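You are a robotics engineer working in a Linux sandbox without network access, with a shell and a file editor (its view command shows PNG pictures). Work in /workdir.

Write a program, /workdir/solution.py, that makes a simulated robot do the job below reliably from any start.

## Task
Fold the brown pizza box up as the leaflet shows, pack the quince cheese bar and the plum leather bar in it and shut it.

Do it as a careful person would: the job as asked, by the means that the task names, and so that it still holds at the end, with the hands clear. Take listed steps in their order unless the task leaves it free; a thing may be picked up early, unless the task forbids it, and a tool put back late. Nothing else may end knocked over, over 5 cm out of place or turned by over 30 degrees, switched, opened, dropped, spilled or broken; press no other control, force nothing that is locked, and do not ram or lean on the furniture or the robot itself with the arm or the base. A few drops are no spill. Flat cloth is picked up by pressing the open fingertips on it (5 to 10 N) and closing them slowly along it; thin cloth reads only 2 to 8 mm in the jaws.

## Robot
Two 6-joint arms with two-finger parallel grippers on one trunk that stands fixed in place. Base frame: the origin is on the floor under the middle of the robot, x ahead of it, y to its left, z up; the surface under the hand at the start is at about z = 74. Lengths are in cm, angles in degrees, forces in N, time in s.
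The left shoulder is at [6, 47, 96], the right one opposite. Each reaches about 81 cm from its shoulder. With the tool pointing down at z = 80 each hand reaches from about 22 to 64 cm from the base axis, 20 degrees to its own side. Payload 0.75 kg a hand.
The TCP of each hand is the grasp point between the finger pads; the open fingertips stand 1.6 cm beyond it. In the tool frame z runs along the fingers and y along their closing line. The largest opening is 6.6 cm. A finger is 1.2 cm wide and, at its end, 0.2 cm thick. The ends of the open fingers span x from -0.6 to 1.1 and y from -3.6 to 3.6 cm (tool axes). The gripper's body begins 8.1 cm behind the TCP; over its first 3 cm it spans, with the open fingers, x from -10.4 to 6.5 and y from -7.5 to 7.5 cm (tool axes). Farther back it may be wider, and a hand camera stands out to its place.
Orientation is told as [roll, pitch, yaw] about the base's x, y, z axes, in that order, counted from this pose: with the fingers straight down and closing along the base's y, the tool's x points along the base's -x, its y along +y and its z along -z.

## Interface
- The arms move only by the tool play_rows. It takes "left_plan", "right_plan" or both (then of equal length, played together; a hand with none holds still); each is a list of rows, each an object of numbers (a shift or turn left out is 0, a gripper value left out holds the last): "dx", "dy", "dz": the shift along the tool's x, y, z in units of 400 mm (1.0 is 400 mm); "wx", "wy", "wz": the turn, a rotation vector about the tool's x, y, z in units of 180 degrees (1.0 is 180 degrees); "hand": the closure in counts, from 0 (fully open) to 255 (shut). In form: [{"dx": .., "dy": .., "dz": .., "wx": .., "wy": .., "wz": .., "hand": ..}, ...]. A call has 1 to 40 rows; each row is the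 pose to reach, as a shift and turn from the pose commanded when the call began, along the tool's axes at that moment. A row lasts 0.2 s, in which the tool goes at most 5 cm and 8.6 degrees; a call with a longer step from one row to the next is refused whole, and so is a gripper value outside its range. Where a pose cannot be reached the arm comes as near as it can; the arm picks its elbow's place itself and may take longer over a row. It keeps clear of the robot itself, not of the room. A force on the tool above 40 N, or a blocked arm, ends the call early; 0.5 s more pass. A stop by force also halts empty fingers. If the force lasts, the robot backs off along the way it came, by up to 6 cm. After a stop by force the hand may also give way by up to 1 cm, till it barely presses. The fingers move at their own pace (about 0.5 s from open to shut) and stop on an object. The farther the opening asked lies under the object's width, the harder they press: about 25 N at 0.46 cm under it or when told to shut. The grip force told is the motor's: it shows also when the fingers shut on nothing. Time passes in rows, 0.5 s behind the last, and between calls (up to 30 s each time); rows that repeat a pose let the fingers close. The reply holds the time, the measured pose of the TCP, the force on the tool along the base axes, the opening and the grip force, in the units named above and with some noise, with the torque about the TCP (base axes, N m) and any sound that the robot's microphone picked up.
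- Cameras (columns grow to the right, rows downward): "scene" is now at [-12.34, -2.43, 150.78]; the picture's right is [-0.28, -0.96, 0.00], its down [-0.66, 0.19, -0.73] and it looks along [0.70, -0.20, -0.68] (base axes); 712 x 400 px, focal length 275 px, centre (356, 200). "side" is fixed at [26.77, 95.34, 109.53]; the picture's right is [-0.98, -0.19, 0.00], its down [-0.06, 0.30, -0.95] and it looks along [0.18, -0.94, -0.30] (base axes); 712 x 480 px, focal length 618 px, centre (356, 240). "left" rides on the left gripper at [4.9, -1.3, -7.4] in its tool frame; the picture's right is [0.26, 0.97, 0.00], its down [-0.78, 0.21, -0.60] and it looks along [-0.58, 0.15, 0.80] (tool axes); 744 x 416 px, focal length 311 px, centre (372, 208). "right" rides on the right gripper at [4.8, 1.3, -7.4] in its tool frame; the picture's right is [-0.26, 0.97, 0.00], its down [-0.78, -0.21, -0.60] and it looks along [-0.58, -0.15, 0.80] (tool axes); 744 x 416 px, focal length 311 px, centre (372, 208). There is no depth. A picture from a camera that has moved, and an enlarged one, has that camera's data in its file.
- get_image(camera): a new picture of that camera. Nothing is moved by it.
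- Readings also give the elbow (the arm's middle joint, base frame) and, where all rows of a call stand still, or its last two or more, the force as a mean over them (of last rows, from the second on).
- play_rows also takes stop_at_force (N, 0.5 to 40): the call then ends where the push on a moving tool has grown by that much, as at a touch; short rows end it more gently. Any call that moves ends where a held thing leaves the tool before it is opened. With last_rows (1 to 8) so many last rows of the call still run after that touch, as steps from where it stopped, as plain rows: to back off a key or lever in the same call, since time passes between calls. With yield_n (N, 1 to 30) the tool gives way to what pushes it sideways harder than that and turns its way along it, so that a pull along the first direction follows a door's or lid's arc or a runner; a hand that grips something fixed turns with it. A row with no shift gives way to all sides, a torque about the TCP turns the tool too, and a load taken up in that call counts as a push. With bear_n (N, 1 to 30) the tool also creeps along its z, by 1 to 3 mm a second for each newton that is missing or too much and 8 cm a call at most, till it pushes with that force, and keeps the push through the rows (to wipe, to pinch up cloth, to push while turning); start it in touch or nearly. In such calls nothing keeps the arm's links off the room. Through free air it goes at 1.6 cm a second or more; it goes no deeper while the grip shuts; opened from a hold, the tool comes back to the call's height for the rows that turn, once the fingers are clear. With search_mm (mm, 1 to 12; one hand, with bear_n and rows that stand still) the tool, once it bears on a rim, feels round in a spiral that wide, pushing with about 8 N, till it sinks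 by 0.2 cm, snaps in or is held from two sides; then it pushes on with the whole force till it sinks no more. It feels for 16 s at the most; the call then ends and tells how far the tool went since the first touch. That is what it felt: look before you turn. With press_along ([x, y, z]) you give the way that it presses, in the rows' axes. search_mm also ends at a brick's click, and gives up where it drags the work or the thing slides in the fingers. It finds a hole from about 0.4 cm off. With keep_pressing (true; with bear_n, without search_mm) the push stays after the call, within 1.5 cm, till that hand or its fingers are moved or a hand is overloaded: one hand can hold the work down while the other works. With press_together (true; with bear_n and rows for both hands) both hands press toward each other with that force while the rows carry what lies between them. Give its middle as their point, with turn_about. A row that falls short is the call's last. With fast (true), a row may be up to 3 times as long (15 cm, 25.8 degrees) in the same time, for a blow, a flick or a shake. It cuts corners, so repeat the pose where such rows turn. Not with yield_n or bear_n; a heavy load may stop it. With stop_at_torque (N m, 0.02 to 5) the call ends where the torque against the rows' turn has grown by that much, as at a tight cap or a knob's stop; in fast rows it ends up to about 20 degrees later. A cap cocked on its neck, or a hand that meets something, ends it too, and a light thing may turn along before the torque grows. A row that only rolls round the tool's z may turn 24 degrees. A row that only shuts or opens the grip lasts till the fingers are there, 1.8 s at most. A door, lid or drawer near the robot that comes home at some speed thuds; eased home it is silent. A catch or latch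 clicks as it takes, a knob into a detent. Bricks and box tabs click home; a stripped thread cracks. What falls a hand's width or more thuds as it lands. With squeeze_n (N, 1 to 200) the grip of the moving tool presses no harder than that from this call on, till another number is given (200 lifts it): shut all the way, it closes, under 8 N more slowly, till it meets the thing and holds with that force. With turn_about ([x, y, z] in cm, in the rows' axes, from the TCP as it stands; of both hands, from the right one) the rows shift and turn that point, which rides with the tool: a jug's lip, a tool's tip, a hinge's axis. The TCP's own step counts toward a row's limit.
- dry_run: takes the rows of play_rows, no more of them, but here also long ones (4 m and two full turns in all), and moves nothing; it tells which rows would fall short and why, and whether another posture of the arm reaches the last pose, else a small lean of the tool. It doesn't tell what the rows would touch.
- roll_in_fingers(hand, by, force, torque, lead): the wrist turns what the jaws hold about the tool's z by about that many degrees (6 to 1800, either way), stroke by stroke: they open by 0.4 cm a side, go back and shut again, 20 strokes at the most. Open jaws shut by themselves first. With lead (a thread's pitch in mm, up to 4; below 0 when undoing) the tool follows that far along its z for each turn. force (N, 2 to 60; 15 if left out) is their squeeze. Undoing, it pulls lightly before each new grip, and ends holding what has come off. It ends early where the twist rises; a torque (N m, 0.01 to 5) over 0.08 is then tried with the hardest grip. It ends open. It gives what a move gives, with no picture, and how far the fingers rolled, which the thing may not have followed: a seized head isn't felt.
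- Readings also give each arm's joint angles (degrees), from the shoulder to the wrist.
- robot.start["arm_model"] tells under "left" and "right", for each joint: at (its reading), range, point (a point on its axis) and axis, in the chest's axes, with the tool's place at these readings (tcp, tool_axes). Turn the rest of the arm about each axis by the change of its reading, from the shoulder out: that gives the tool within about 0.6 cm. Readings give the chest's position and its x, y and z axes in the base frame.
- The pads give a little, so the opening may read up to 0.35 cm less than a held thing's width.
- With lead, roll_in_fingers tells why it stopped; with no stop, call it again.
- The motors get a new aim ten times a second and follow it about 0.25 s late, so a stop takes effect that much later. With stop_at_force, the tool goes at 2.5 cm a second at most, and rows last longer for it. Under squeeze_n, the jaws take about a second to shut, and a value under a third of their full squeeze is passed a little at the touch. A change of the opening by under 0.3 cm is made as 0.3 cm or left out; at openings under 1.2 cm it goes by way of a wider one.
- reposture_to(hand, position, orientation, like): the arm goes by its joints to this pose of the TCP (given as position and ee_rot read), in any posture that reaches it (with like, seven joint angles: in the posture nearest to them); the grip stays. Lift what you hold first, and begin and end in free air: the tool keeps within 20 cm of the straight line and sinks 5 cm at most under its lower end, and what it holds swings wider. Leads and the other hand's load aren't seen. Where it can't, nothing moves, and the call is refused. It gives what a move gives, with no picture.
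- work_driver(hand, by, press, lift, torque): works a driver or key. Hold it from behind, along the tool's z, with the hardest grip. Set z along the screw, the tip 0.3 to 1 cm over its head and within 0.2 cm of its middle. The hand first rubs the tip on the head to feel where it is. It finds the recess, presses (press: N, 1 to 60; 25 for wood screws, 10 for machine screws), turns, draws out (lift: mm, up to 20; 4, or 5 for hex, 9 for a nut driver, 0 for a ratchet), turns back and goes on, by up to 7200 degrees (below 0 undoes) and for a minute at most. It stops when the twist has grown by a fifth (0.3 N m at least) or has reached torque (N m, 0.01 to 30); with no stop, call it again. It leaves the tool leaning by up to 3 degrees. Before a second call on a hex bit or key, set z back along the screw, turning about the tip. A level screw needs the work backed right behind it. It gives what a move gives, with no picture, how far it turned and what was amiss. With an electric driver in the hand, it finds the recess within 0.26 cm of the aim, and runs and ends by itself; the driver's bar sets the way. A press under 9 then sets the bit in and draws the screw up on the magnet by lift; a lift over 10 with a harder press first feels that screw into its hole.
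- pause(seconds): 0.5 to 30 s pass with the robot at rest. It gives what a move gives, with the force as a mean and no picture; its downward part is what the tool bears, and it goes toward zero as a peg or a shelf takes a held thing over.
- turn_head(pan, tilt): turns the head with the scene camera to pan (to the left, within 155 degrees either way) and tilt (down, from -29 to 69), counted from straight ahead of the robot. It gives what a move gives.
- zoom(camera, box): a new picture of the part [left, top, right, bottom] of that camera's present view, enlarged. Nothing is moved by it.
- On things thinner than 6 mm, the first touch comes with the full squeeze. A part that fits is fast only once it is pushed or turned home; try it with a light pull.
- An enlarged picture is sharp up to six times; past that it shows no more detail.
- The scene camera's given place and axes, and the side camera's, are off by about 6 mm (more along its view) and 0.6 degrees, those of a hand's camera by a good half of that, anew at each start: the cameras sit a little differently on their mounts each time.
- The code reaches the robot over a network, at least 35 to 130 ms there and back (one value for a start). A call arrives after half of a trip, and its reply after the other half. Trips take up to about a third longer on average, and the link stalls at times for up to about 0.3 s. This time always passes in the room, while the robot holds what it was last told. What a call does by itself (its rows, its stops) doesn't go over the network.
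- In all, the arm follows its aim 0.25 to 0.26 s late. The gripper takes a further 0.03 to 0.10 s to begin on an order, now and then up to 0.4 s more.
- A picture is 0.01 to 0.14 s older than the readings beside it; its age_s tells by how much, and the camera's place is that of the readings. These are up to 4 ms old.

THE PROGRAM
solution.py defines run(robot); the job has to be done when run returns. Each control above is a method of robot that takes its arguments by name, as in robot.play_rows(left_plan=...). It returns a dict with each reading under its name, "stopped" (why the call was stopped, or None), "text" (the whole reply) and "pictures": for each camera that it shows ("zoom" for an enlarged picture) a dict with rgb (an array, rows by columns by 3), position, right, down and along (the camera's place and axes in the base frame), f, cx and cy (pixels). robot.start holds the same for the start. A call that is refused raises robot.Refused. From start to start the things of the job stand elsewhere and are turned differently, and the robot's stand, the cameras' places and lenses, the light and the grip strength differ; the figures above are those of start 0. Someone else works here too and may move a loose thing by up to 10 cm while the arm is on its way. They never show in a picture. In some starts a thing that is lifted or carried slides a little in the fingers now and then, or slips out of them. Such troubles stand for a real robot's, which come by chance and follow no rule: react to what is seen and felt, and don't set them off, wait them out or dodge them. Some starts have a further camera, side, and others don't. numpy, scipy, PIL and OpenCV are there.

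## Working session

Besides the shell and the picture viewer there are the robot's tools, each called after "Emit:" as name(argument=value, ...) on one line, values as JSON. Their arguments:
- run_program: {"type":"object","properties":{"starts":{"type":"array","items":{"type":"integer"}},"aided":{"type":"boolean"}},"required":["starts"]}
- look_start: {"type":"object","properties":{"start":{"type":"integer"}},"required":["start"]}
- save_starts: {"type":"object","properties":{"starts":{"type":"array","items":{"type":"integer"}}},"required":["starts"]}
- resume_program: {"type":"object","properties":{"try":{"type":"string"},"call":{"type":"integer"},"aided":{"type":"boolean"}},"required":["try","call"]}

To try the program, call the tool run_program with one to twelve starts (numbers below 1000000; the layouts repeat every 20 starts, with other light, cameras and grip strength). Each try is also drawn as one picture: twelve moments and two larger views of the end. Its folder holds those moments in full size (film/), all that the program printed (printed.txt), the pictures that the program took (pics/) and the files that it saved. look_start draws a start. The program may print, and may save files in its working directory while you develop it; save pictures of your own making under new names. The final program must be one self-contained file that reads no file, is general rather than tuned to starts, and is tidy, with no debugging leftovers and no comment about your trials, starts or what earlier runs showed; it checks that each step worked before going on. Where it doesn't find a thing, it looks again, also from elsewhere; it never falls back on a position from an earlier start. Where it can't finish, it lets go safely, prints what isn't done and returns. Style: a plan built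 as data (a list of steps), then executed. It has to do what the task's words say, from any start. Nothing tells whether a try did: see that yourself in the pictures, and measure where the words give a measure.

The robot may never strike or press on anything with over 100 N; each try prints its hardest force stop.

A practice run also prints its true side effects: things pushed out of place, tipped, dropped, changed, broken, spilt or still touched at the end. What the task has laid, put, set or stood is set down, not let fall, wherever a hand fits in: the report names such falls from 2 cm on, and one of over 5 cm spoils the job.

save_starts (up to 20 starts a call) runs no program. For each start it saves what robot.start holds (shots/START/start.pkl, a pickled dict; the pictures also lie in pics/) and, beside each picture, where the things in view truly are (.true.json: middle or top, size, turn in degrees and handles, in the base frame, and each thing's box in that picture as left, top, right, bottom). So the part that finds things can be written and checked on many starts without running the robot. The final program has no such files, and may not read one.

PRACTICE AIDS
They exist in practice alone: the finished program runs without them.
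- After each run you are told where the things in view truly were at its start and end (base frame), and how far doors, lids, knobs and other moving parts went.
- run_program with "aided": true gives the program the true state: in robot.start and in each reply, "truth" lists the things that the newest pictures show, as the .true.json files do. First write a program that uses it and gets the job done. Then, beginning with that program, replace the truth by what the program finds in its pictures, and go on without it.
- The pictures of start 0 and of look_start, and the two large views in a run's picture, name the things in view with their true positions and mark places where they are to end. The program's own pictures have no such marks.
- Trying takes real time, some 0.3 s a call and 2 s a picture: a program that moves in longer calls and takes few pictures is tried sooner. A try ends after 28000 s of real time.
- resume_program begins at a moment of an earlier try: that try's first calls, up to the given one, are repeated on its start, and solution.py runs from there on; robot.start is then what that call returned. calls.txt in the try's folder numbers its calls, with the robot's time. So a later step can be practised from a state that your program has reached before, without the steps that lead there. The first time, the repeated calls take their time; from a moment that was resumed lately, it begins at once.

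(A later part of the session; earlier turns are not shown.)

```bash
cd /workdir; for f in aid dbg mock y1 y2 y3 x1; do echo "#### $f"; cat dev/$f.py; done; cat dev/mk.sh
```

```text
#### aid
def to_mine(job,p):
    "true planar pose (x,y,yaw) -> calibrated frame"
    a,b=job.gauge
    return vec(*(b[:2]+rot(Z,b[2]-a[2])[:2,:2]@(vec(*p[:2])-a[:2])),p[2]+b[2]-a[2])
PARTS=[f'{s} {p}' for s in('left','right') for p in('side','front ear','back ear','lid wing')]+['front wall','wall top','inner wall','back wall','lid','lid flap']
def look(job):
    if MOCK:
        job.mock=getattr(job,'mock',0)+1
        for p in PARTS: job.angles[p]=(0,28,38,70,80)[(job.mock-1)%5]
        return
    job.pose=to_mine(job,true_pose())
    for p in PARTS: job.angles[p]=now(p) if p in TRUTH else job.angles.get(p,job.m.get('angles',{}).get(p,0))
Job.look=look
def peek(job,P=None,half=16):
    if job.peeks: zoom_at(job.hands,job.scene,job.at(*(P or job.peeks)),half)
Job.peek=peek; Job.peeks=None
def start_job(robot):
    job=Job(robot); job.hands,m=restore(robot)
    job.scene=job.hands.picture('scene')
    job.pose=m['pose']; job.gauge=m.get('gauge') or (m['tp'] if m.get('tp') is not None else true_pose() if TRUTH else m['pose'],m['pose']); job.m=m
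    if not MOCK: job.look()
    return job
def save(job,name):
    checkpoint(job.hands,name,**dict(job.m,pose=job.pose,gauge=job.gauge,angles=job.angles))
def bar(job,name):
    if MOCK: return {'q':vec(37.3,-24,26),'p':vec(63.2,-18.3,-9)}[name[0]]
    t=TRUTH[name]; return to_mine(job,(*t['centre'][:2],t['yaw']+90))
#### dbg
import pickle, base64, sys
np.set_printoptions(precision=2, suppress=True, linewidth=200)
F0=lambda a:','.join(f'{x:.0f}' for x in a)
F1=lambda a:','.join(f'{x:.1f}' for x in a)
F2=lambda a:','.join(f'{x:.2f}' for x in a)
TRUTH={}; HIDE=set()
NCALL=[0]
_call=Hands.call
def call(s,control,**k):
    r=_call(s,control,**k); NCALL[0]+=1
    if 'truth' in r: TRUTH.update({t['name'].replace('brown pizza box ',''):t for t in r['truth']})
    extra=[l for l in r['text'].split('\n') if l.strip() and not l.startswith(('stop','time_s','left_','right_','chest','head','left joints','right joints'))]
    if control in('play_rows','pause','reposture_to') and (extra or r['stopped']): print(f'  [{NCALL[0]}] TEXT',str(r['stopped'])[:70 if 'left the' in str(r['stopped']) else 100],*[e[:200] for e in extra])
    return r
Hands.call=call
def angles():
    ab=lambda n:''.join(w[0] for w in n.split()).upper()
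    b=TRUTH.get('brown pizza box')
    return '| '+' '.join(f"{ab(n)}={t['now']:.0f}" for n,t in sorted(TRUTH.items()) if abs(t.get('now',0))>2.5 and ab(n) not in HIDE)+(f" @{F1(b['centre'])} {b['yaw']:.0f} t{b['tilt']}" if b else '')
def show(h,tag,*names):
    s=f'[{NCALL[0]}] {tag}'
    for n in names: s+=f" {n[0]}:e {F2(h.tip(n)[0]-h.goal(n)[0])} F {F0(h.reply[n+'_ft_force'])} o{h.reply[n+'_opening']}"
    print(s,angles())
def true_pose():
    M={'brown pizza box':(0,0),'back wall':(0,11.57),'front wall':(0,-11.57),'inner wall':(0,-18.02),'left back ear':(-11.05,11.26),'left front ear':(-11.05,-11.26),'right back ear':(11.05,11.26),'right front ear':(11.05,-11.26),'left side':(-11.06,0),'right side':(11.06,0),'lid':(0,22.63),'wall top':(0,-14.81),'left lid wing':(-9.95,22.98),'right lid wing':(9.95,22.98)}
    T=TRUTH; n=[k for k in M if k in T and T[k]['centre'][2]<74.25]
    a=np.array([complex(*M[k]) for k in n]); b=np.array([complex(*T[k]['centre'][:2]) for k in n])
    if len(n)<3: return vec(*T['brown pizza box']['centre'][:2],T['brown pizza box']['yaw'])
    r=((b-b.mean())*(a-a.mean()).conj()).sum(); r/=abs(r); c=b.mean()-r*a.mean()
    return vec(c.real,c.imag,np.degrees(np.angle(r)))
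def strip(o):
    if isinstance(o,dict): return {k:strip(v) for k,v in o.items() if k!='rgb'}
    return o
def checkpoint(h,name,**more):
    st=dict(arms={n:strip(vars(a)) for n,a in h.arms.items()},more=strip(more),n=NCALL[0])
    pickle.dump(st,open(f'state_{name}.pkl','wb')); print(f'== checkpoint {name} at call {NCALL[0]} t={h.reply["time_s"]}')
def restore(robot):
    st=pickle.loads(base64.b64decode(STATE)); h=Hands(robot); NCALL[0]=st['n']
    for n,a in h.arms.items(): vars(a).update({'drive':st['arms'][n]['aim'],'lost':True,**st['arms'][n]})
    if 'truth' in robot.start: TRUTH.update({t['name'].replace('brown pizza box ',''):t for t in robot.start['truth']})
    return h,st['more']
def zoom_at(h,view,P,half,camera='scene'):
    u,v=project(view,P); H,W=(400,712) if camera=='scene' else (480,712) if camera=='side' else (416,744)
    hw=min(W/2,half*view['f']/((np.array(P)-view['position'])@view['along'])); hh=hw*H/W
    u=np.clip(u,hw,W-hw); v=np.clip(v,hh,H-hh)
    return h.call('zoom',camera=camera,box=[int(u-hw),int(v-hh),int(u+hw),int(v+hh)])['pictures']['zoom']
MOCK=False
def tracker(m):
    p0=m.get('tp') if m.get('tp') is not None else (true_pose() if TRUTH else None)
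    def box():
        d=true_pose()-p0 if TRUTH else 0
        c,B=frame(m['pose']+d); return B,lambda u,v,z=0:c+B@vec(u,v,z)
    return box
def now(n): return TRUTH[n]['now'] if TRUTH else 0
#### mock
"""Runs solution.py against a kinematic stand-in, to catch reach errors and typos."""
import sys,os,pickle,numpy as np,io,contextlib
G={}; exec(compile(open('/workdir/solution.py').read(),'solution.py','exec'),G)
from scipy.spatial.transform import Rotation as Ro
os.chdir('/workdir/tmp')
from scipy.spatial import cKDTree
def box(x0,x1,y0,y1,z0,z1,d=1.2):
    return np.stack(np.meshgrid(*[np.linspace(a,b,max(2,int((b-a)/d)+2)) for a,b in((x0,x1),(y0,y1),(z0,z1))]),-1).reshape(-1,3)
HULL=np.concatenate([box(-3.4,1.1,-7.5,7.5,-12.7,-9.7),box(-10.8,-6,-2.1,2.1,-16,-12.6),box(4.2,6.1,-2.2,2.2,-11,-9),box(-2.5,2.5,-2.5,2.5,-23,-12)])+G['TIP']
def hull(p,R,w):
    f=np.array([(x*(0.5+0.27*d),s*(w/2+k*d),-d) for s in(1,-1) for x in(1,-1) for k in(0.09,0.42) for d in np.arange(0,9,0.7)])+G['TIP']
    return p+np.r_[HULL,f]@R.T
class Mock:
    class Refused(Exception): pass
    def __init__(s):
        s.start=pickle.load(open('/workdir/shots/0/start.pkl','rb')); s.r=dict(s.start,text='',stopped=None); s.arms={n:G['Arm'](n) for n in('left','right')}; s.cmd={}
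        for n in s.arms: s.cmd[n]=(np.array(s.r[n+'_position']),Ro.from_euler('xyz',s.r[n+'_ee_rot'],degrees=True).as_matrix()@G['DOWN'])
        if 'STATE' in G:
            st=pickle.loads(G['base64'].b64decode(G['STATE']))
            for n in s.arms: s.cmd[n]=st['arms'][n]['sent']; s.r[n+'_joint angles']=list(np.insert(st['arms'][n]['aim'],2,0)); s.put(n)
            s.start=dict(s.r)
    def put(s,n):
        a=s.arms[n]; q=a.inverse(*s.cmd[n],np.delete(s.r[n+'_joint angles'],2))
        if G['margin'](q)<0: print('MOCK: command out of reach',n,s.cmd[n][0]); return
        q=q+G['DROOP']*a.load(q); p,R=a.forward(q)
        s.r[n+'_position']=list(p); s.r[n+'_ee_rot']=list(Ro.from_matrix(R@G['DOWN'].T).as_euler('xyz',degrees=True)); s.r[n+'_joint angles']=list(np.insert(q,2,0))
    def play_rows(s,**k):
        s.n=getattr(s,'n',0)+1; worst=99
        for n in s.arms:
            o='left' if n=='right' else 'right'; tree=cKDTree(hull(*s.cmd[o],s.r[o+'_opening']))
            if n+'_plan' in k:
                p0,R0=s.cmd[n]; pp,RR=p0,R0; assert len(k[n+'_plan'])<=40
                for r in k[n+'_plan']:
                    p=p0+R0@np.array([r.get(a,0) for a in('dx','dy','dz')])*40; R=R0@Ro.from_rotvec(np.array([r.get(a,0) for a in('wx','wy','wz')])*np.pi).as_matrix()
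                    d,w=np.linalg.norm(p-pp),np.degrees(Ro.from_matrix(RR.T@R).magnitude())
                    if d>5 or w>8.6: print('MOCK: row too long',n,d,w,p)
                    pp,RR=p,R; s.cmd[n]=(p,R); s.put(n)
                    if 'hand' in r: s.r[n+'_opening']=round(6.6*(1-r['hand']/255),2)
                    b=p+np.array([(a,b,-9.6) for a,b in((-10.4,0),(6.5,0),(0,7.5),(0,-7.5))])@R.T
                    if b[:,2].min()<74.5 or b[:,0].min()<18.7: print('MOCK: body low/near',n,p.round(1),b.min(0).round(1))
                    if o+'_plan' not in k and np.linalg.norm(p-s.cmd[o][0])<30: worst=min(worst,tree.query(hull(p,R,s.r[n+'_opening']))[0].min())
                    if abs(s.r[n+'_joint angles'][5])<8: print('MOCK: wrist straight',n,p.round(1))
        if worst<2.5: print(f'MOCK: hands {worst:.1f} apart in play {s.n}')
        return dict(s.r)
    def reposture_to(s,hand,position,orientation,like):
        s.cmd[hand]=(np.array(position),Ro.from_euler('xyz',orientation,degrees=True).as_matrix()@G['DOWN']); s.r[hand+'_joint angles']=like; s.put(hand); return dict(s.r)
    def get_image(s,camera): return dict(s.r,pictures={camera:s.start['pictures'].get(camera,s.start['pictures']['scene'])})
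    def zoom(s,camera,box): return dict(s.r,pictures={'zoom':s.start['pictures'].get(camera,s.start['pictures']['scene'])})
    def pause(s,**k): return dict(s.r)
    turn_head=pause
G['MOCK']=True
buf=io.StringIO()
try:
    with contextlib.redirect_stdout(buf): G['run'](Mock())
    ok=True
except BaseException as e:
    import traceback; ok=False; tb=traceback.format_exc().split('\n')
L=buf.getvalue().split('\n'); M=[l for l in L if 'MOCK' in l]
print('\n'.join(M[:6]+([f'... {len(M)} in all'] if len(M)>6 else [])))
print('mock ok' if ok else '\n'.join(L[-3:]+[l[:200] for l in tb if '~~' not in l and '^^' not in l][3:]))
#### y1
def run(robot):
    job=start_job(robot); h=job.hands; r,l='right','left'; HIDE.update(['LBE','RBE','LFE','RFE'])
    job.look(); job.roll_front(); save(job,'rolled'); job.look(); job.seat_tabs(); show(h,'seated',r); save(job,'front')
    HIDE.update(['FW','LS','RS']); job.peeks=(0,14,6)
    job.look()
    h.move(r,job.on_front(pitch=15),job.on_front(pitch=15),spin=4)
    show(h,'tilted',r); print({k:TRUTH[k]['centre'] for k in('lid flap',) if k in TRUTH})
    def jaw(slope,back=0.0,width=0.0):
        along=job.way(0,cosd(max(slope,35)),sind(max(slope,35)))
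        return job.at(0,END_AT+22.1*cosd(slope),22.1*sind(slope)+0.15)+along*(2.3+back),tool(-along,np.cross(job.way(1,0),along)),closure(width)
    on,up,down,off=job.either(l,[[jaw(13,8,JAWS),jaw(13,0,JAWS)]+[jaw(13)]*5,[jaw(a) for a in range(16,95,4)],[jaw(a) for a in range(90,1,-4)],[jaw(14)]+[jaw(14,0,4)]*4+[jaw(14,7,4)]])
    job.travel(left=on[0]); h.move(l,*on[1:],squeeze_n=8); show(h,'on',l); job.peek()
    h.move(r,job.on_front(),job.on_front(force=8),spin=4); show(h,'down',r)
    save(job,'on')
    for k in range(0,20,5):
        h.move(l,*up[k:k+5],pace=2); show(h,f'a{32+4*k}',l)
    job.peek()
    h.move(l,*down[:12],pace=2); show(h,'half',l)
    h.move(l,*down[12:],pace=2); show(h,'low',l,r)
    h.move(l,*off); show(h,'off'); job.peek(); save(job,'hover')
#### y2
def run(robot):
    job=start_job(robot); h=job.hands; r,l='right','left'; HIDE.update(['LBE','RBE','LFE','RFE','FW','LS','RS','IW','WT'])
    job.peeks=(0,24,3); job.look()
    job.shift_box(vec(36,-14,12)); job.look()
    job.sweep(1,167); job.look()
    job.take_front(); job.shift_box(vec(38,-14,0)); job.look()
    job.sweep(-1,167); job.look(); save(job,'wings')
    job.take_front(); job.sweep(0,138); job.peek(); job.look(); save(job,'flap')
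#### y3
def run(robot):
    job=start_job(robot); h=job.hands; r,l='right','left'; HIDE.update(['LBE','RBE','LFE','RFE','FW','LS','RS','IW','WT'])
    job.peeks=(0,-2,6); job.look()
    job.take_front(); job.shift_box(vec(37,-6,0)); job.leave_front(); job.park(l,r); h.picture('scene'); job.look()
    for name,v in (('quince cheese bar',-2.2),('plum leather bar',3.2)):
        job.carry(bar(job,name),np.r_[job.at(0,v)[:2],job.pose[2]],CARD,8.5)
    job.peek(); job.look(); save(job,'packed')
    job.shut_lid(); job.park(l,r); h.call('pause',seconds=5); job.peek(); h.picture('scene'); show(h,'end')
#### x1
def run(robot):
    h=Hands(robot); rng=np.random.default_rng(1)
    park={n:(vec(30,-42*a.side,98),lean(20*a.side,0)) for n,a in h.arms.items()}
    for n in park: h.reposture(n,*park[n])
    h.call('turn_head',pan=8,tilt=56)
    scene=h.picture('scene'); pose,score=search_blank(scene)
    view=zoom_at(h,scene,vec(pose[0],pose[1]+7,74),36)
    x,info,n=fit_outline(view,pose,[.6]*6,[3,3,5],(25,15,8,4,4)); pose=pose+x[6:]
    print('blank',pose,score,n,x,'true',true_pose())
    c,B=frame(pose); sights=[]; mounts={}
    for name,arm in h.arms.items():
        pics=[]; s=arm.side
        while len(pics)<9:
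            P=c+vec(rng.uniform(-6,8),rng.uniform(-12,12)+(-4 if s>0 else 6),rng.uniform(5,11))
            R=lean(s*rng.uniform(30,100),rng.uniform(0,45),rng.uniform(-100,100))
            p=P-R@TIP; q=arm.inverse(p,R)
            body=p+np.array([(a,b,-9) for a,b in((-10.4,0),(6.5,0),(0,7.5),(0,-7.5))])@R.T
            if margin(q)<15 or abs(q[4])<20 or body[:,0].min()<22 or body[:,0].max()>54 or body[:,2].min()<78: continue
            cam=p+R@vec(4.9,0,-7.4); d=R@vec(-.58,0,.8); g=B.T@(cam+d*(74-cam[2])/d[2]-c)
            if d[2]>-.7 or abs(g[0])>10 or not -15<g[1]<22: continue
            h.swing(**{name:[(P,R,0)]}); show(h,'cal',name); pic=h.picture(name); pics.append(pic)
            x,info,n=fit_outline(pic,pose,(2,2,2,5,5,5),[1e-3]*3,(60,60,40,40,25,15,8,5,4,4))
            cov=np.linalg.inv(info[:6,:6])+np.diag([.05]*3+[.1]*3)**2
            print('   ',n,F2(x[:6]),F2(np.sqrt(np.diag(cov))))
            if n>40: sights.append((name,h.motors(name),shifted(pic,x),np.linalg.cholesky(np.linalg.inv(cov)).T))
        tcp,R=h.read(name); given=placed(pic,R.T@(pic['position']-tcp),R.T@axes_of(pic))
        mounts[name]=(given,)+fit_mount(given,pics); print('mount',F2(mounts[name][1]))
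        h.swing(**{name:[park[name]+(0,)]})
    pickle.dump((sights,mounts,pose,true_pose(),view),open('cal.pkl','wb'))
    pose,miss=fit_arms(h.arms,sights,mounts,pose)
    print('pose',pose,true_pose(),'rms',np.sqrt((miss**2).mean(0)))
    for a in h.arms.values(): print(F1(a.offset),F2(a.flex))
    x,info,n=fit_outline(view,pose,[.8]*6,[1e-3]*3,(25,15,8,4,4)); print('scene',x,n)
    checkpoint(h,'cal',pose=pose,scene=scene,err=x[:6])
#!/bin/sh
# mk.sh exp [state.pkl]
cd /workdir
cat dev/core.py dev/job.py dev/dbg.py dev/aid.py > solution.py
if [ -n "$2" ]; then echo "STATE='$(base64 -w0 $2)'" >> solution.py; fi
cat dev/$1.py >> solution.py
python3 -m py_compile solution.py
python3 dev/mock.py
```

View /workdir/start0/pics/000_scene.png

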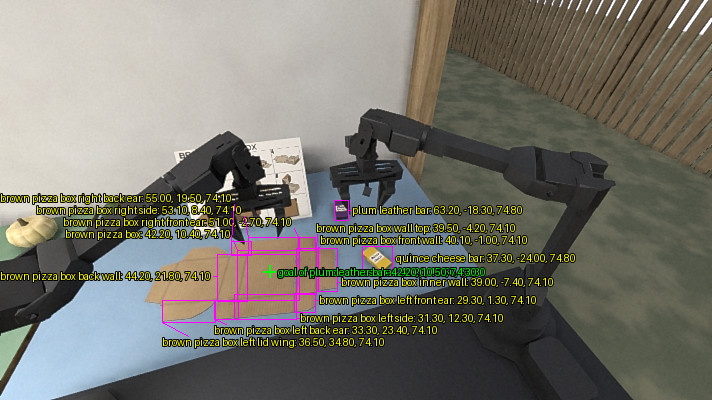

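```bash
cd /workdir; ls runs | tail -12; ls runs/059*/ runs/059*/pics | head -60; cat dev/lay.py; cat dev/mont.py
```

```text
048_start0
049_start0
050_start0
051_start0
052_start0
053_start0
054_start0
055_start0
056_start0
057_start0
058_start0
059_start0
runs/059_start0/:
calls.txt
film
film.png
pics
printed.txt
solution.py
state_packed.pkl

runs/059_start0/pics:
521_zoom.json
521_zoom.png
522_scene.json
522_scene.png
533_scene.json
533_scene.png
552_zoom.json
552_zoom.png
561_zoom.json
561_zoom.png
569_zoom.json
569_zoom.png
571_zoom.json
571_zoom.png
573_zoom.json
573_zoom.png
576_zoom.json
576_zoom.png
582_zoom.json
582_zoom.png
583_scene.json
583_scene.png
import pickle,json,numpy as np,cv2
exec(open('dev/core.py').read())
tiles=[]
for s in range(20):
    st=pickle.load(open(f'shots/{s}/start.pkl','rb')); T={}
    import glob
    for f in glob.glob(f'shots/{s}/pics/*.true.json'):
        for t in json.load(open(f))['things']: T[t['name']]=t
    g=lambda n:(f"({T[n]['centre'][0]:.0f},{T[n]['centre'][1]:.0f},{T[n]['yaw']:.0f})" if n in T else '-')
    print(s,g('brown pizza box'),g('quince cheese bar'),g('plum leather bar'),[n for n in T if 'pizza' not in n and 'bar' not in n],list(st['pictures']))
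    v=st['pictures']['scene']
    xs,ys=np.arange(85,5,-.4),np.arange(80,-60,-.4)
    grid=np.stack(np.meshgrid(xs,ys,[74.],indexing='ij'),-1)[:,:,0]
    im=sample(v['rgb'],project(v,grid)).copy()
    for x in (20,40,60): cv2.line(im,(0,int((85-x)/.4)),(350,int((85-x)/.4)),(255,255,0),1)
    for y in (-40,-20,0,20,40): cv2.line(im,(int((80-y)/.4),0),(int((80-y)/.4),200),(255,0,0) if y==0 else (255,255,0),1)
    cv2.putText(im,str(s),(3,15),0,.6,(255,0,255),2); tiles.append(im)
cv2.imwrite('tmp/a.png',np.vstack([np.hstack(tiles[i:i+5]) for i in range(0,20,5)])[...,::-1])
import sys,glob
from PIL import Image, ImageDraw
# usage: mont.py out cols width files...
out,cols,w=sys.argv[1],int(sys.argv[2]),int(sys.argv[3])
fs=sys.argv[4:]
ims=[Image.open(f).convert('RGB') for f in fs]
ims=[i.resize((w,int(i.size[1]*w/i.size[0])),Image.LANCZOS) for i in ims]
h=max(i.size[1] for i in ims)
im=Image.new('RGB',(w*cols,h*((len(ims)+cols-1)//cols)))
for k,(i,f) in enumerate(zip(ims,fs)):
    ImageDraw.Draw(i).text((3,3),f.split('/')[-1][:-4],fill=(255,255,0))
    im.paste(i,((k%cols)*w,(k//cols)*h))
im.save(out)
```

```bash
cd /workdir; python3 dev/lay.py; python3 dev/mont.py tmp/b.png 3 600 runs/059*/pics/521_zoom.png runs/059*/pics/522_scene.png runs/059*/pics/552_zoom.png runs/059*/pics/569_zoom.png runs/059*/pics/573_zoom.png runs/059*/pics/582_zoom.png; python3 -c "
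from PIL import Image; print(Image.open('/workdir/runs/059_start0/pics/521_zoom.png').size)"; cat runs/059*/pics/521_zoom.json | head -c 900
```

```text
0 (42,10,-10) (37,-24,-64) (63,-18,-99) [] ['scene', 'right', 'left', 'side']
1 (28,24,15) (33,-4,-55) (45,-9,150) [] ['scene', 'right', 'left', 'side']
2 (44,22,16) (34,-10,-86) (47,-7,124) [] ['scene', 'right', 'left', 'side']
3 (32,10,-17) (28,-15,-73) (37,-25,-176) [] ['scene', 'right', 'left', 'side']
4 (44,8,-14) (51,-26,36) (62,-9,165) [] ['scene', 'right', 'left', 'side']
5 (45,9,-21) (42,-20,64) (56,-17,120) [] ['scene', 'right', 'left', 'side']
6 (43,10,11) (29,-19,-59) (62,-19,-124) [] ['scene', 'right', 'left', 'side']
7 (40,-1,-13) (23,-22,150) (46,-25,-68) [] ['scene', 'right', 'left', 'side']
8 (27,14,16) (39,-28,62) (41,-17,-83) [] ['scene', 'right', 'left', 'side']
9 (30,10,-27) (62,-13,-15) (29,-20,46) [] ['scene', 'right', 'left', 'side']
10 (32,11,-7) (26,-19,66) (57,-11,22) [] ['scene', 'right', 'left', 'side']
11 (37,17,18) (41,-16,-92) (52,-4,145) [] ['scene', 'right', 'left', 'side']
12 (36,10,-25) (43,-14,40) (56,-13,14) [] ['scene', 'right', 'left', 'side']
13 (46,1,-4) (32,-22,4) (55,-31,13) [] ['scene', 'right', 'left', 'side']
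14 (39,14,30) (36,-14,-106) (52,-22,103) [] ['scene', 'right', 'left', 'side']
15 (36,12,7) (30,-12,-104) (50,-21,31) [] ['scene', 'right', 'left', 'side']
16 (32,8,18) (58,-11,-58) (41,-18,-20) [] ['scene', 'right', 'left', 'side']
17 (30,8,9) (29,-16,-88) (44,-15,90) [] ['scene', 'right', 'left', 'side']
18 (33,13,30) (23,-12,47) (38,-17,-174) [] ['scene', 'right', 'left', 'side']
19 (38,14,21) (34,-15,27) (52,-11,68) [] ['scene', 'right', 'left', 'side']
(712, 400)
{"position": [-13.33, 1.03, 148.96], "right": [0.1385, -0.9904, 0.0], "down": [-0.8204, -0.1147, -0.5602], "along": [0.5548, 0.0776, -0.8283], "f": 1966.7, "cx": 373.9, "cy": 271.4, "age_s": 0.029}
```

View /workdir/tmp/a.png

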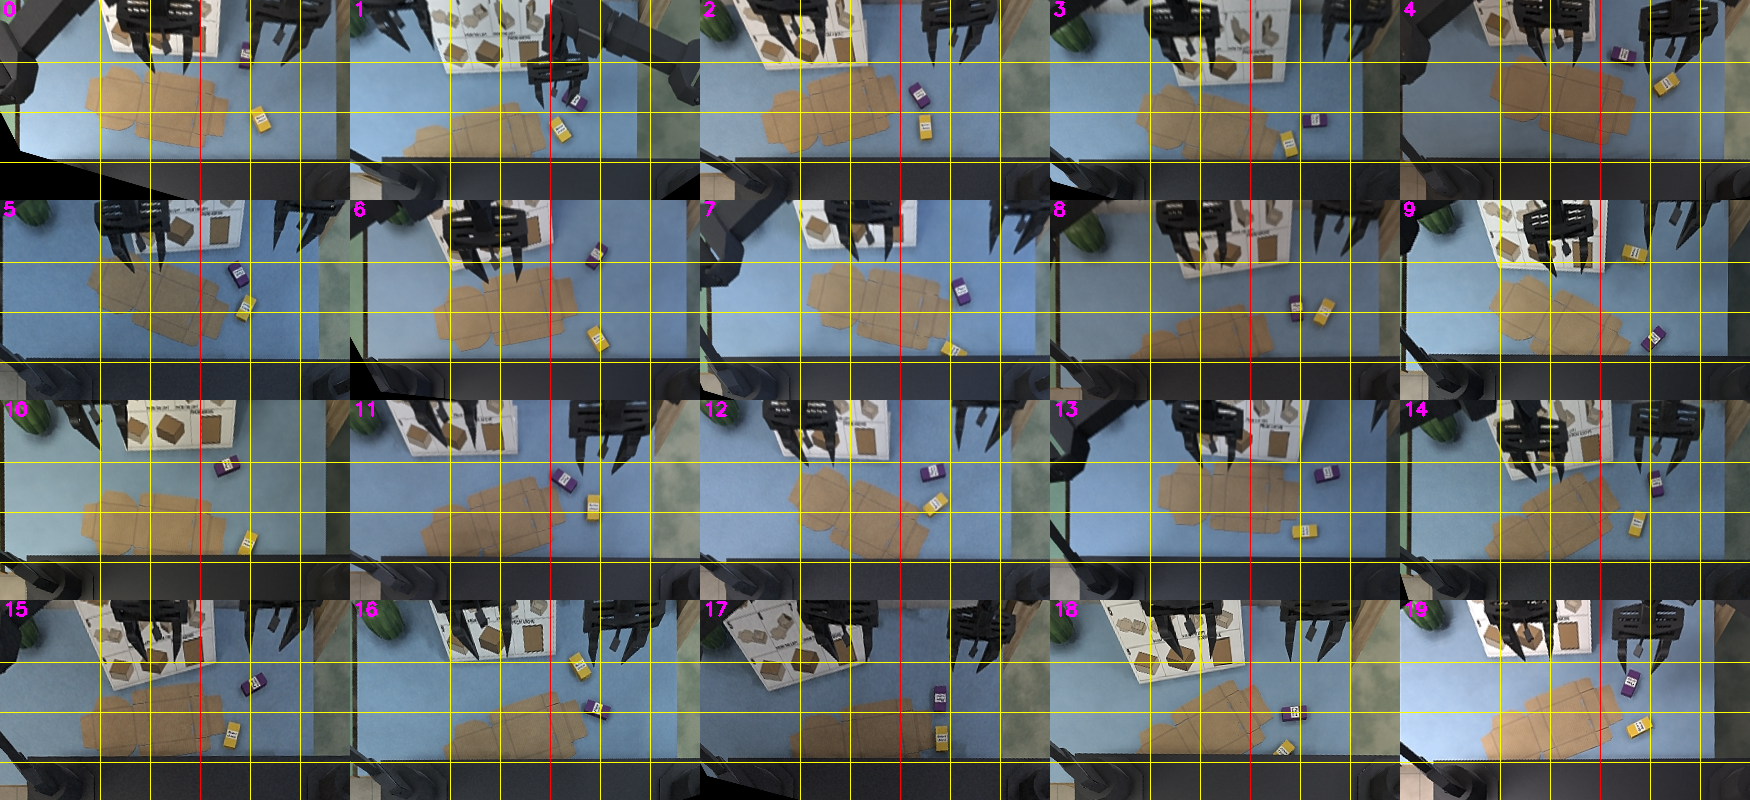

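View /workdir/tmp/b.png

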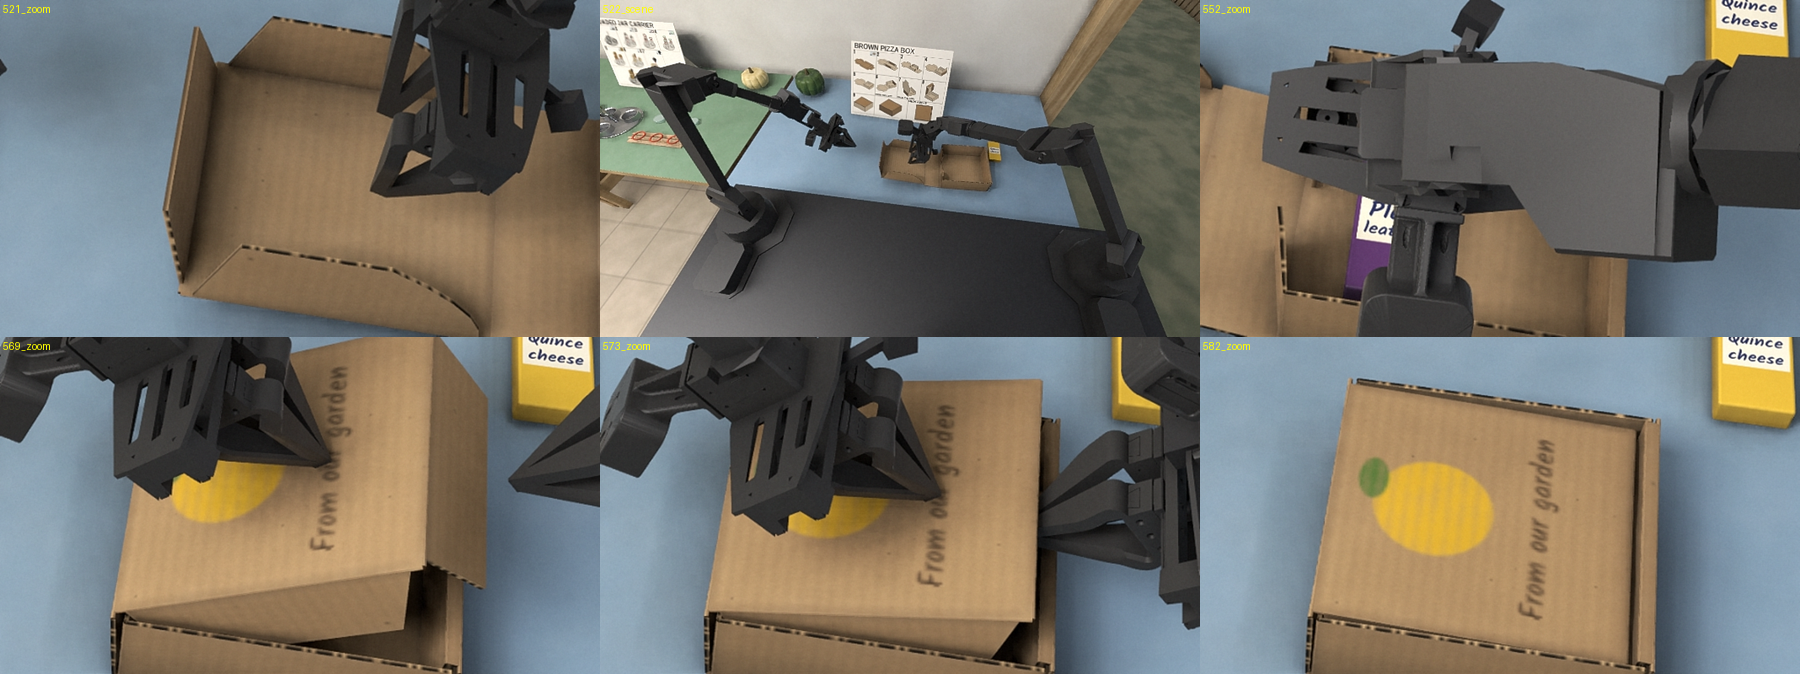

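```bash
cd /workdir; for r in 031 033 044 052 053; do echo "### $r"; sed -n '/^def run/,$p' runs/${r}_start0/solution.py | cut -c1-260; done; cat runs/052_start0/printed.txt | cut -c1-170 | tail -32
```

```text
### 031
def run(robot):
    job=start_job(robot); h=job.hands; job.peeks=(8,6,3)
    job.prise('left',1,10.6,14)
    save(job,'p1'); job.mock=1
    job.fold_side('left',1,6.5,6)
    save(job,'far')
### 033
def run(robot):
    job=start_job(robot); h=job.hands; job.peeks=(0,0,3)
    job.drag(vec(37.5,1,10)); job.park('left'); job.look(); print(job.pose); job.mock=0
    job.prise('right',-1,-10.6,20); job.mock=1
    job.fold_side('right',-1,-6,20)
    job.drag(vec(37,1,0)); job.look(); print(job.pose)
    save(job,'near')
    job.hold(right=job.pad('right',0,-16))
    for sign in(1,-1):
        job.look(); job.twist('left',job.ear_stages(sign,1)); job.peek()
    job.lift('right'); job.look()
    job.hold(left=job.pad('left',0,18))
    for sign in(1,-1):
        job.look(); job.twist('right',job.ear_stages(sign,-1)); job.peek()
    save(job,'ears')
### 044
def run(robot):
    job=start_job(robot); h=job.hands; job.peeks=(0,0,3)
    job.hold(12,right=job.pad('right',0,-11))
    job.crush('left',1,4,10,78,151)
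    job.lift('right'); job.park('right'); job.look()
    job.hold(12,left=job.pad('left',0,11))
    job.crush('right',-1,-4,15,78,151)
    job.look()
    save(job,'up')
### 052
def run(robot):
    job=start_job(robot); h=job.hands; r,l='right','left'
    for name,holder,v,end in((l,r,-16,1),(r,l,18,-1)):
        job.park(name); job.look(); job.hold(12,**{holder:job.pad(holder,0,v)})
        for sign in(-1,1):
            job.look(); job.clamp(name,sign,end)
        job.lift(holder); job.park(holder)
    job.park(r); save(job,'ears')
### 053
def run(robot):
    job=start_job(robot); h=job.hands; r,l='right','left'
    job.stroke(r,stroke_stages(job.at(0,-15.14),job.way(0,1),0,INNER,0,60,0.25,28),10); job.look()
    job.park(r); job.hold(15,left=job.pad(l,0,2)); job.look(); save(job,'iw')
    job.roll_front(); save(job,'front')
[278] half l:e -0.02,0.19,-0.10 F -6,10,3 o4.49 | LBE=134 LFE=78 LS=84 RBE=77 RFE=78 RS=87 @38.2,0.3,74.2 0 t0
[280] ajar l:e -0.23,0.10,-0.16 F -6,7,4 o3.42 | LBE=140 LFE=78 LS=86 RBE=77 RFE=78 RS=87 @38.2,0.3,74.2 0 t0
[281] off | LBE=93 LFE=78 LS=86 RBE=77 RFE=78 RS=87 @38.2,0.3,74.2 0 t0
[286] half l:e 0.13,0.28,-0.20 F -11,11,3 o4.43 | LBE=93 LFE=78 LS=86 RBE=132 RFE=78 RS=85 @38.2,0.3,74.2 0 t0
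[288] ajar l:e 0.25,0.26,-0.27 F 14,-12,-0 o3.37 | LBE=93 LFE=78 LS=86 RBE=137 RFE=78 RS=88 @38.2,0.3,74.2 0 t0
[289] off | LBE=93 LFE=78 LS=86 RBE=93 RFE=78 RS=87 @38.1,0.3,74.2 1 t0
[304] half r:e -0.03,-0.21,0.03 F -6,-10,4 o4.47 | LBE=93 LFE=132 LS=84 RBE=93 RFE=78 RS=87 @38.1,0.3,74.2 0 t0
[306] ajar r:e -0.14,-0.09,-0.04 F -7,-8,2 o3.31 | LBE=93 LFE=139 LS=88 RBE=93 RFE=78 RS=87 @38.1,0.3,74.2 0 t0
[307] off | LBE=93 LFE=93 LS=86 RBE=93 RFE=78 RS=87 @38.1,0.3,74.2 0 t0
[312] half r:e -0.18,0.06,-0.02 F -11,-12,3 o4.41 | LBE=93 LFE=93 LS=86 RBE=93 RFE=132 RS=86 @38.1,0.3,74.2 0 t0
[314] ajar r:e 0.08,-0.06,0.08 F 13,11,-6 o3.19 | LBE=93 LFE=93 LS=86 RBE=93 RFE=140 RS=92 @38.1,0.3,74.2 0 t0
[315] off | LBE=93 LFE=93 LS=86 RBE=93 RFE=93 RS=87 @37.8,0.3,74.2 0 t0
== checkpoint ears at call 322 t=604.7
```

```bash
cd /workdir; cat runs/044_start0/printed.txt | cut -c1-170 | tail -36; cat runs/055_start0/printed.txt | cut -c1-190 | tail -42
```

```text
[195] begun l:e -0.67,-0.40,0.04 F 12,-14,-6 o0.0 | LS=79 RS=106 @38.4,0.1,74.1 -1 t0
[196] toppled 138.0 l:e -0.59,-0.33,-0.11 F 4,-4,8 o0.0 | LS=79 RFE=-19 RS=136 @38.3,0.1,74.1 -1 t0
[197] 9.0 a143.0 l:e -0.41,-0.33,0.08 F 7,-7,12 o0.0 | LS=79 RBE=-8 RFE=-26 RS=142 @38.3,0.1,74.1 -1 t0
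[198] 12.0 a147.0 l:e -0.33,-0.32,0.16 F 11,-8,13 o0.0 | LS=79 RBE=-16 RFE=-31 RS=145 @38.3,0.1,74.1 -1 t0
[199] 15.0 a150.0 l:e -0.30,-0.31,0.24 F 11,-4,17 o0.0 | LS=79 RBE=-24 RFE=-35 RS=148 @38.3,0.1,74.1 -1 t0
[200] 18.0 a153.0 l:e -0.42,-0.27,0.14 F 12,-4,20 o0.0 | LS=79 RBE=-31 RFE=-39 RS=150 @38.3,0.1,74.1 -1 t0
[202] off | LS=79 RBE=-14 RFE=-17 RS=87 @38.3,0.1,74.2 0 t0
[214] begun r:e 0.82,-0.40,-0.03 F -10,-9,2 o0.0 | LS=108 RBE=-14 RFE=-17 RS=87 @38.3,0.1,74.1 -1 t0
[215] toppled 137.0 r:e 0.46,-0.51,-0.17 F -16,-11,12 o0.0 | LBE=-34 LS=137 RBE=-14 RFE=-17 RS=87 @38.3,0.2,74.1 0 t0
[216] 9.0 a144.0 r:e 0.49,-0.53,-0.21 F -14,-8,22 o0.0 | LBE=-44 LFE=-9 LS=143 RBE=-14 RFE=-17 RS=87 @38.4,0.2,74.1 0 t0
[217] 12.0 a149.0 r:e 0.42,-0.57,-0.12 F -17,-8,28 o0.0 | LBE=-51 LFE=-22 LS=148 RBE=-14 RFE=-17 RS=87 @38.4,0.2,74.1 0 t0
[219] off | LBE=-24 LFE=-12 LS=85 RBE=-14 RFE=-17 RS=87 @38.4,0.2,74.1 0 t0
== checkpoint up at call 219 t=393.6
[353] roll 8 r:e 0.12,0.54,0.39 F -6,-6,10 o2.51 | FW=85 IW=28 LS=86 RS=87 WT=72 @38.1,0.9,74.1 0 t0
[358] roll 9 r:e 0.16,0.47,0.64 F -8,-10,11 o2.79 | FW=91 IW=27 LS=89 RS=89 WT=79 @38.1,0.9,74.1 0 t0
[359] roll 10 r:e 0.14,0.39,0.40 F -8,-9,6 o3.15 | FW=90 IW=32 LS=90 RS=90 WT=98 @38.1,0.9,74.1 0 t0
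[360] roll 11 r:e 0.00,0.44,0.15 F -8,-9,7 o3.24 | FW=90 IW=48 LS=90 RS=90 WT=98 @38.1,0.9,74.1 0 t0
== checkpoint rolled at call 360 t=672.3
[361] pinched r:e -0.14,0.57,0.16 F 10,13,0 o2.09 | FW=89 IW=65 LS=90 RS=90 WT=96 @38.2,0.8,74.2 1 t0
[362] rock 0 r:e -0.14,0.49,0.04 F -8,-9,13 o2.12 | FW=89 IW=65 LS=90 RS=90 WT=96 @38.2,0.7,74.1 1 t0
[363] rock -5 r:e -0.13,0.50,-0.06 F -8,-11,10 o2.24 | FW=89 IW=66 LS=90 RS=90 WT=95 @38.2,0.7,74.1 1 t0
[364] rock -10 r:e -0.15,0.53,-0.13 F -8,-14,10 o2.37 | FW=90 IW=72 LS=89 RS=89 WT=89 @38.2,0.7,74.1 1 t0
[366] pinched r:e -0.10,0.50,0.10 F 6,7,-1 o0.97 | FW=90 IW=109 LS=88 RS=88 WT=70 @38.1,1.3,74.3 0 t1
[367] rock 0 r:e -0.07,0.31,0.06 F -6,-10,20 o0.92 | FW=90 IW=109 LS=88 RS=88 WT=70 @38.1,1.1,74.2 0 t0
  [368] TEXT None heard: click, click
[368] rock -5 r:e -0.08,0.27,-0.03 F -8,-13,20 o0.87 | FW=90 IW=101 LS=89 RS=89 WT=80 @38.1,1.1,74.1 0 t0
[369] seated r:e -0.11,0.29,-0.10 F 10,13,0 o0.85 | FW=90 IW=101 LS=89 RS=89 WT=80 @38.1,1.1,74.2 0 t1
== checkpoint front at call 369 t=686.8
[370] tilted r:e 0.03,0.33,-0.04 F 10,11,-0 o0.85 | BW=-3 IW=101 WT=80 @38.2,0.9,76.4 0 t15
{'lid flap': [38.0, 33.4, 83.5]}
[373] on l:e -0.22,-0.13,-0.08 F -1,2,3 o0.33 | BW=-3 IW=101 L=-3 LF=26 WT=79 @38.2,0.9,76.3 0 t13
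[375] down r:e -0.13,0.39,-0.07 F 2,2,14 o0.85 | BW=-3 IW=101 L=7 LF=18 WT=80 @38.0,1.4,74.2 0 t0
== checkpoint on at call 375 t=700.5
[376] a32 l:e -0.12,0.05,-0.07 F 4,1,-10 o0.26 | BW=-3 IW=100 L=12 LF=4 WT=80 @38.1,1.4,74.5 0 t2
[377] a52 l:e -0.12,0.09,-0.19 F -1,2,-6 o0.27 | BW=-3 IW=100 L=12 WT=80 @38.1,1.4,74.4 0 t1
[378] a72 l:e -0.09,0.03,-0.20 F -10,7,-3 o0.27 | BW=-3 IW=100 L=11 WT=80 @38.2,1.4,74.3 -1 t1
[379] a92 l:e -0.19,0.01,-0.16 F -11,14,-5 o0.27 | BW=-3 IW=100 L=9 WT=80 @38.2,1.4,74.4 -1 t2
[381] half l:e -0.08,0.08,0.00 F 2,-1,2 o0.25 | BW=-3 IW=100 WT=81 @38.1,1.4,74.4 0 t1
[382] low l:e -0.09,0.01,0.10 F -6,0,6 o0.33 r:e -0.14,0.37,-0.09 F 1,2,12 o0.85 | BW=-3 IW=100 LF=25 WT=81 @38.0,1.4,74.1 0 t0
[383] off | BW=13 IW=100 LF=8 WT=81 @38.1,1.3,74.2 0 t0
== checkpoint hover at call 384 t=715.2
```

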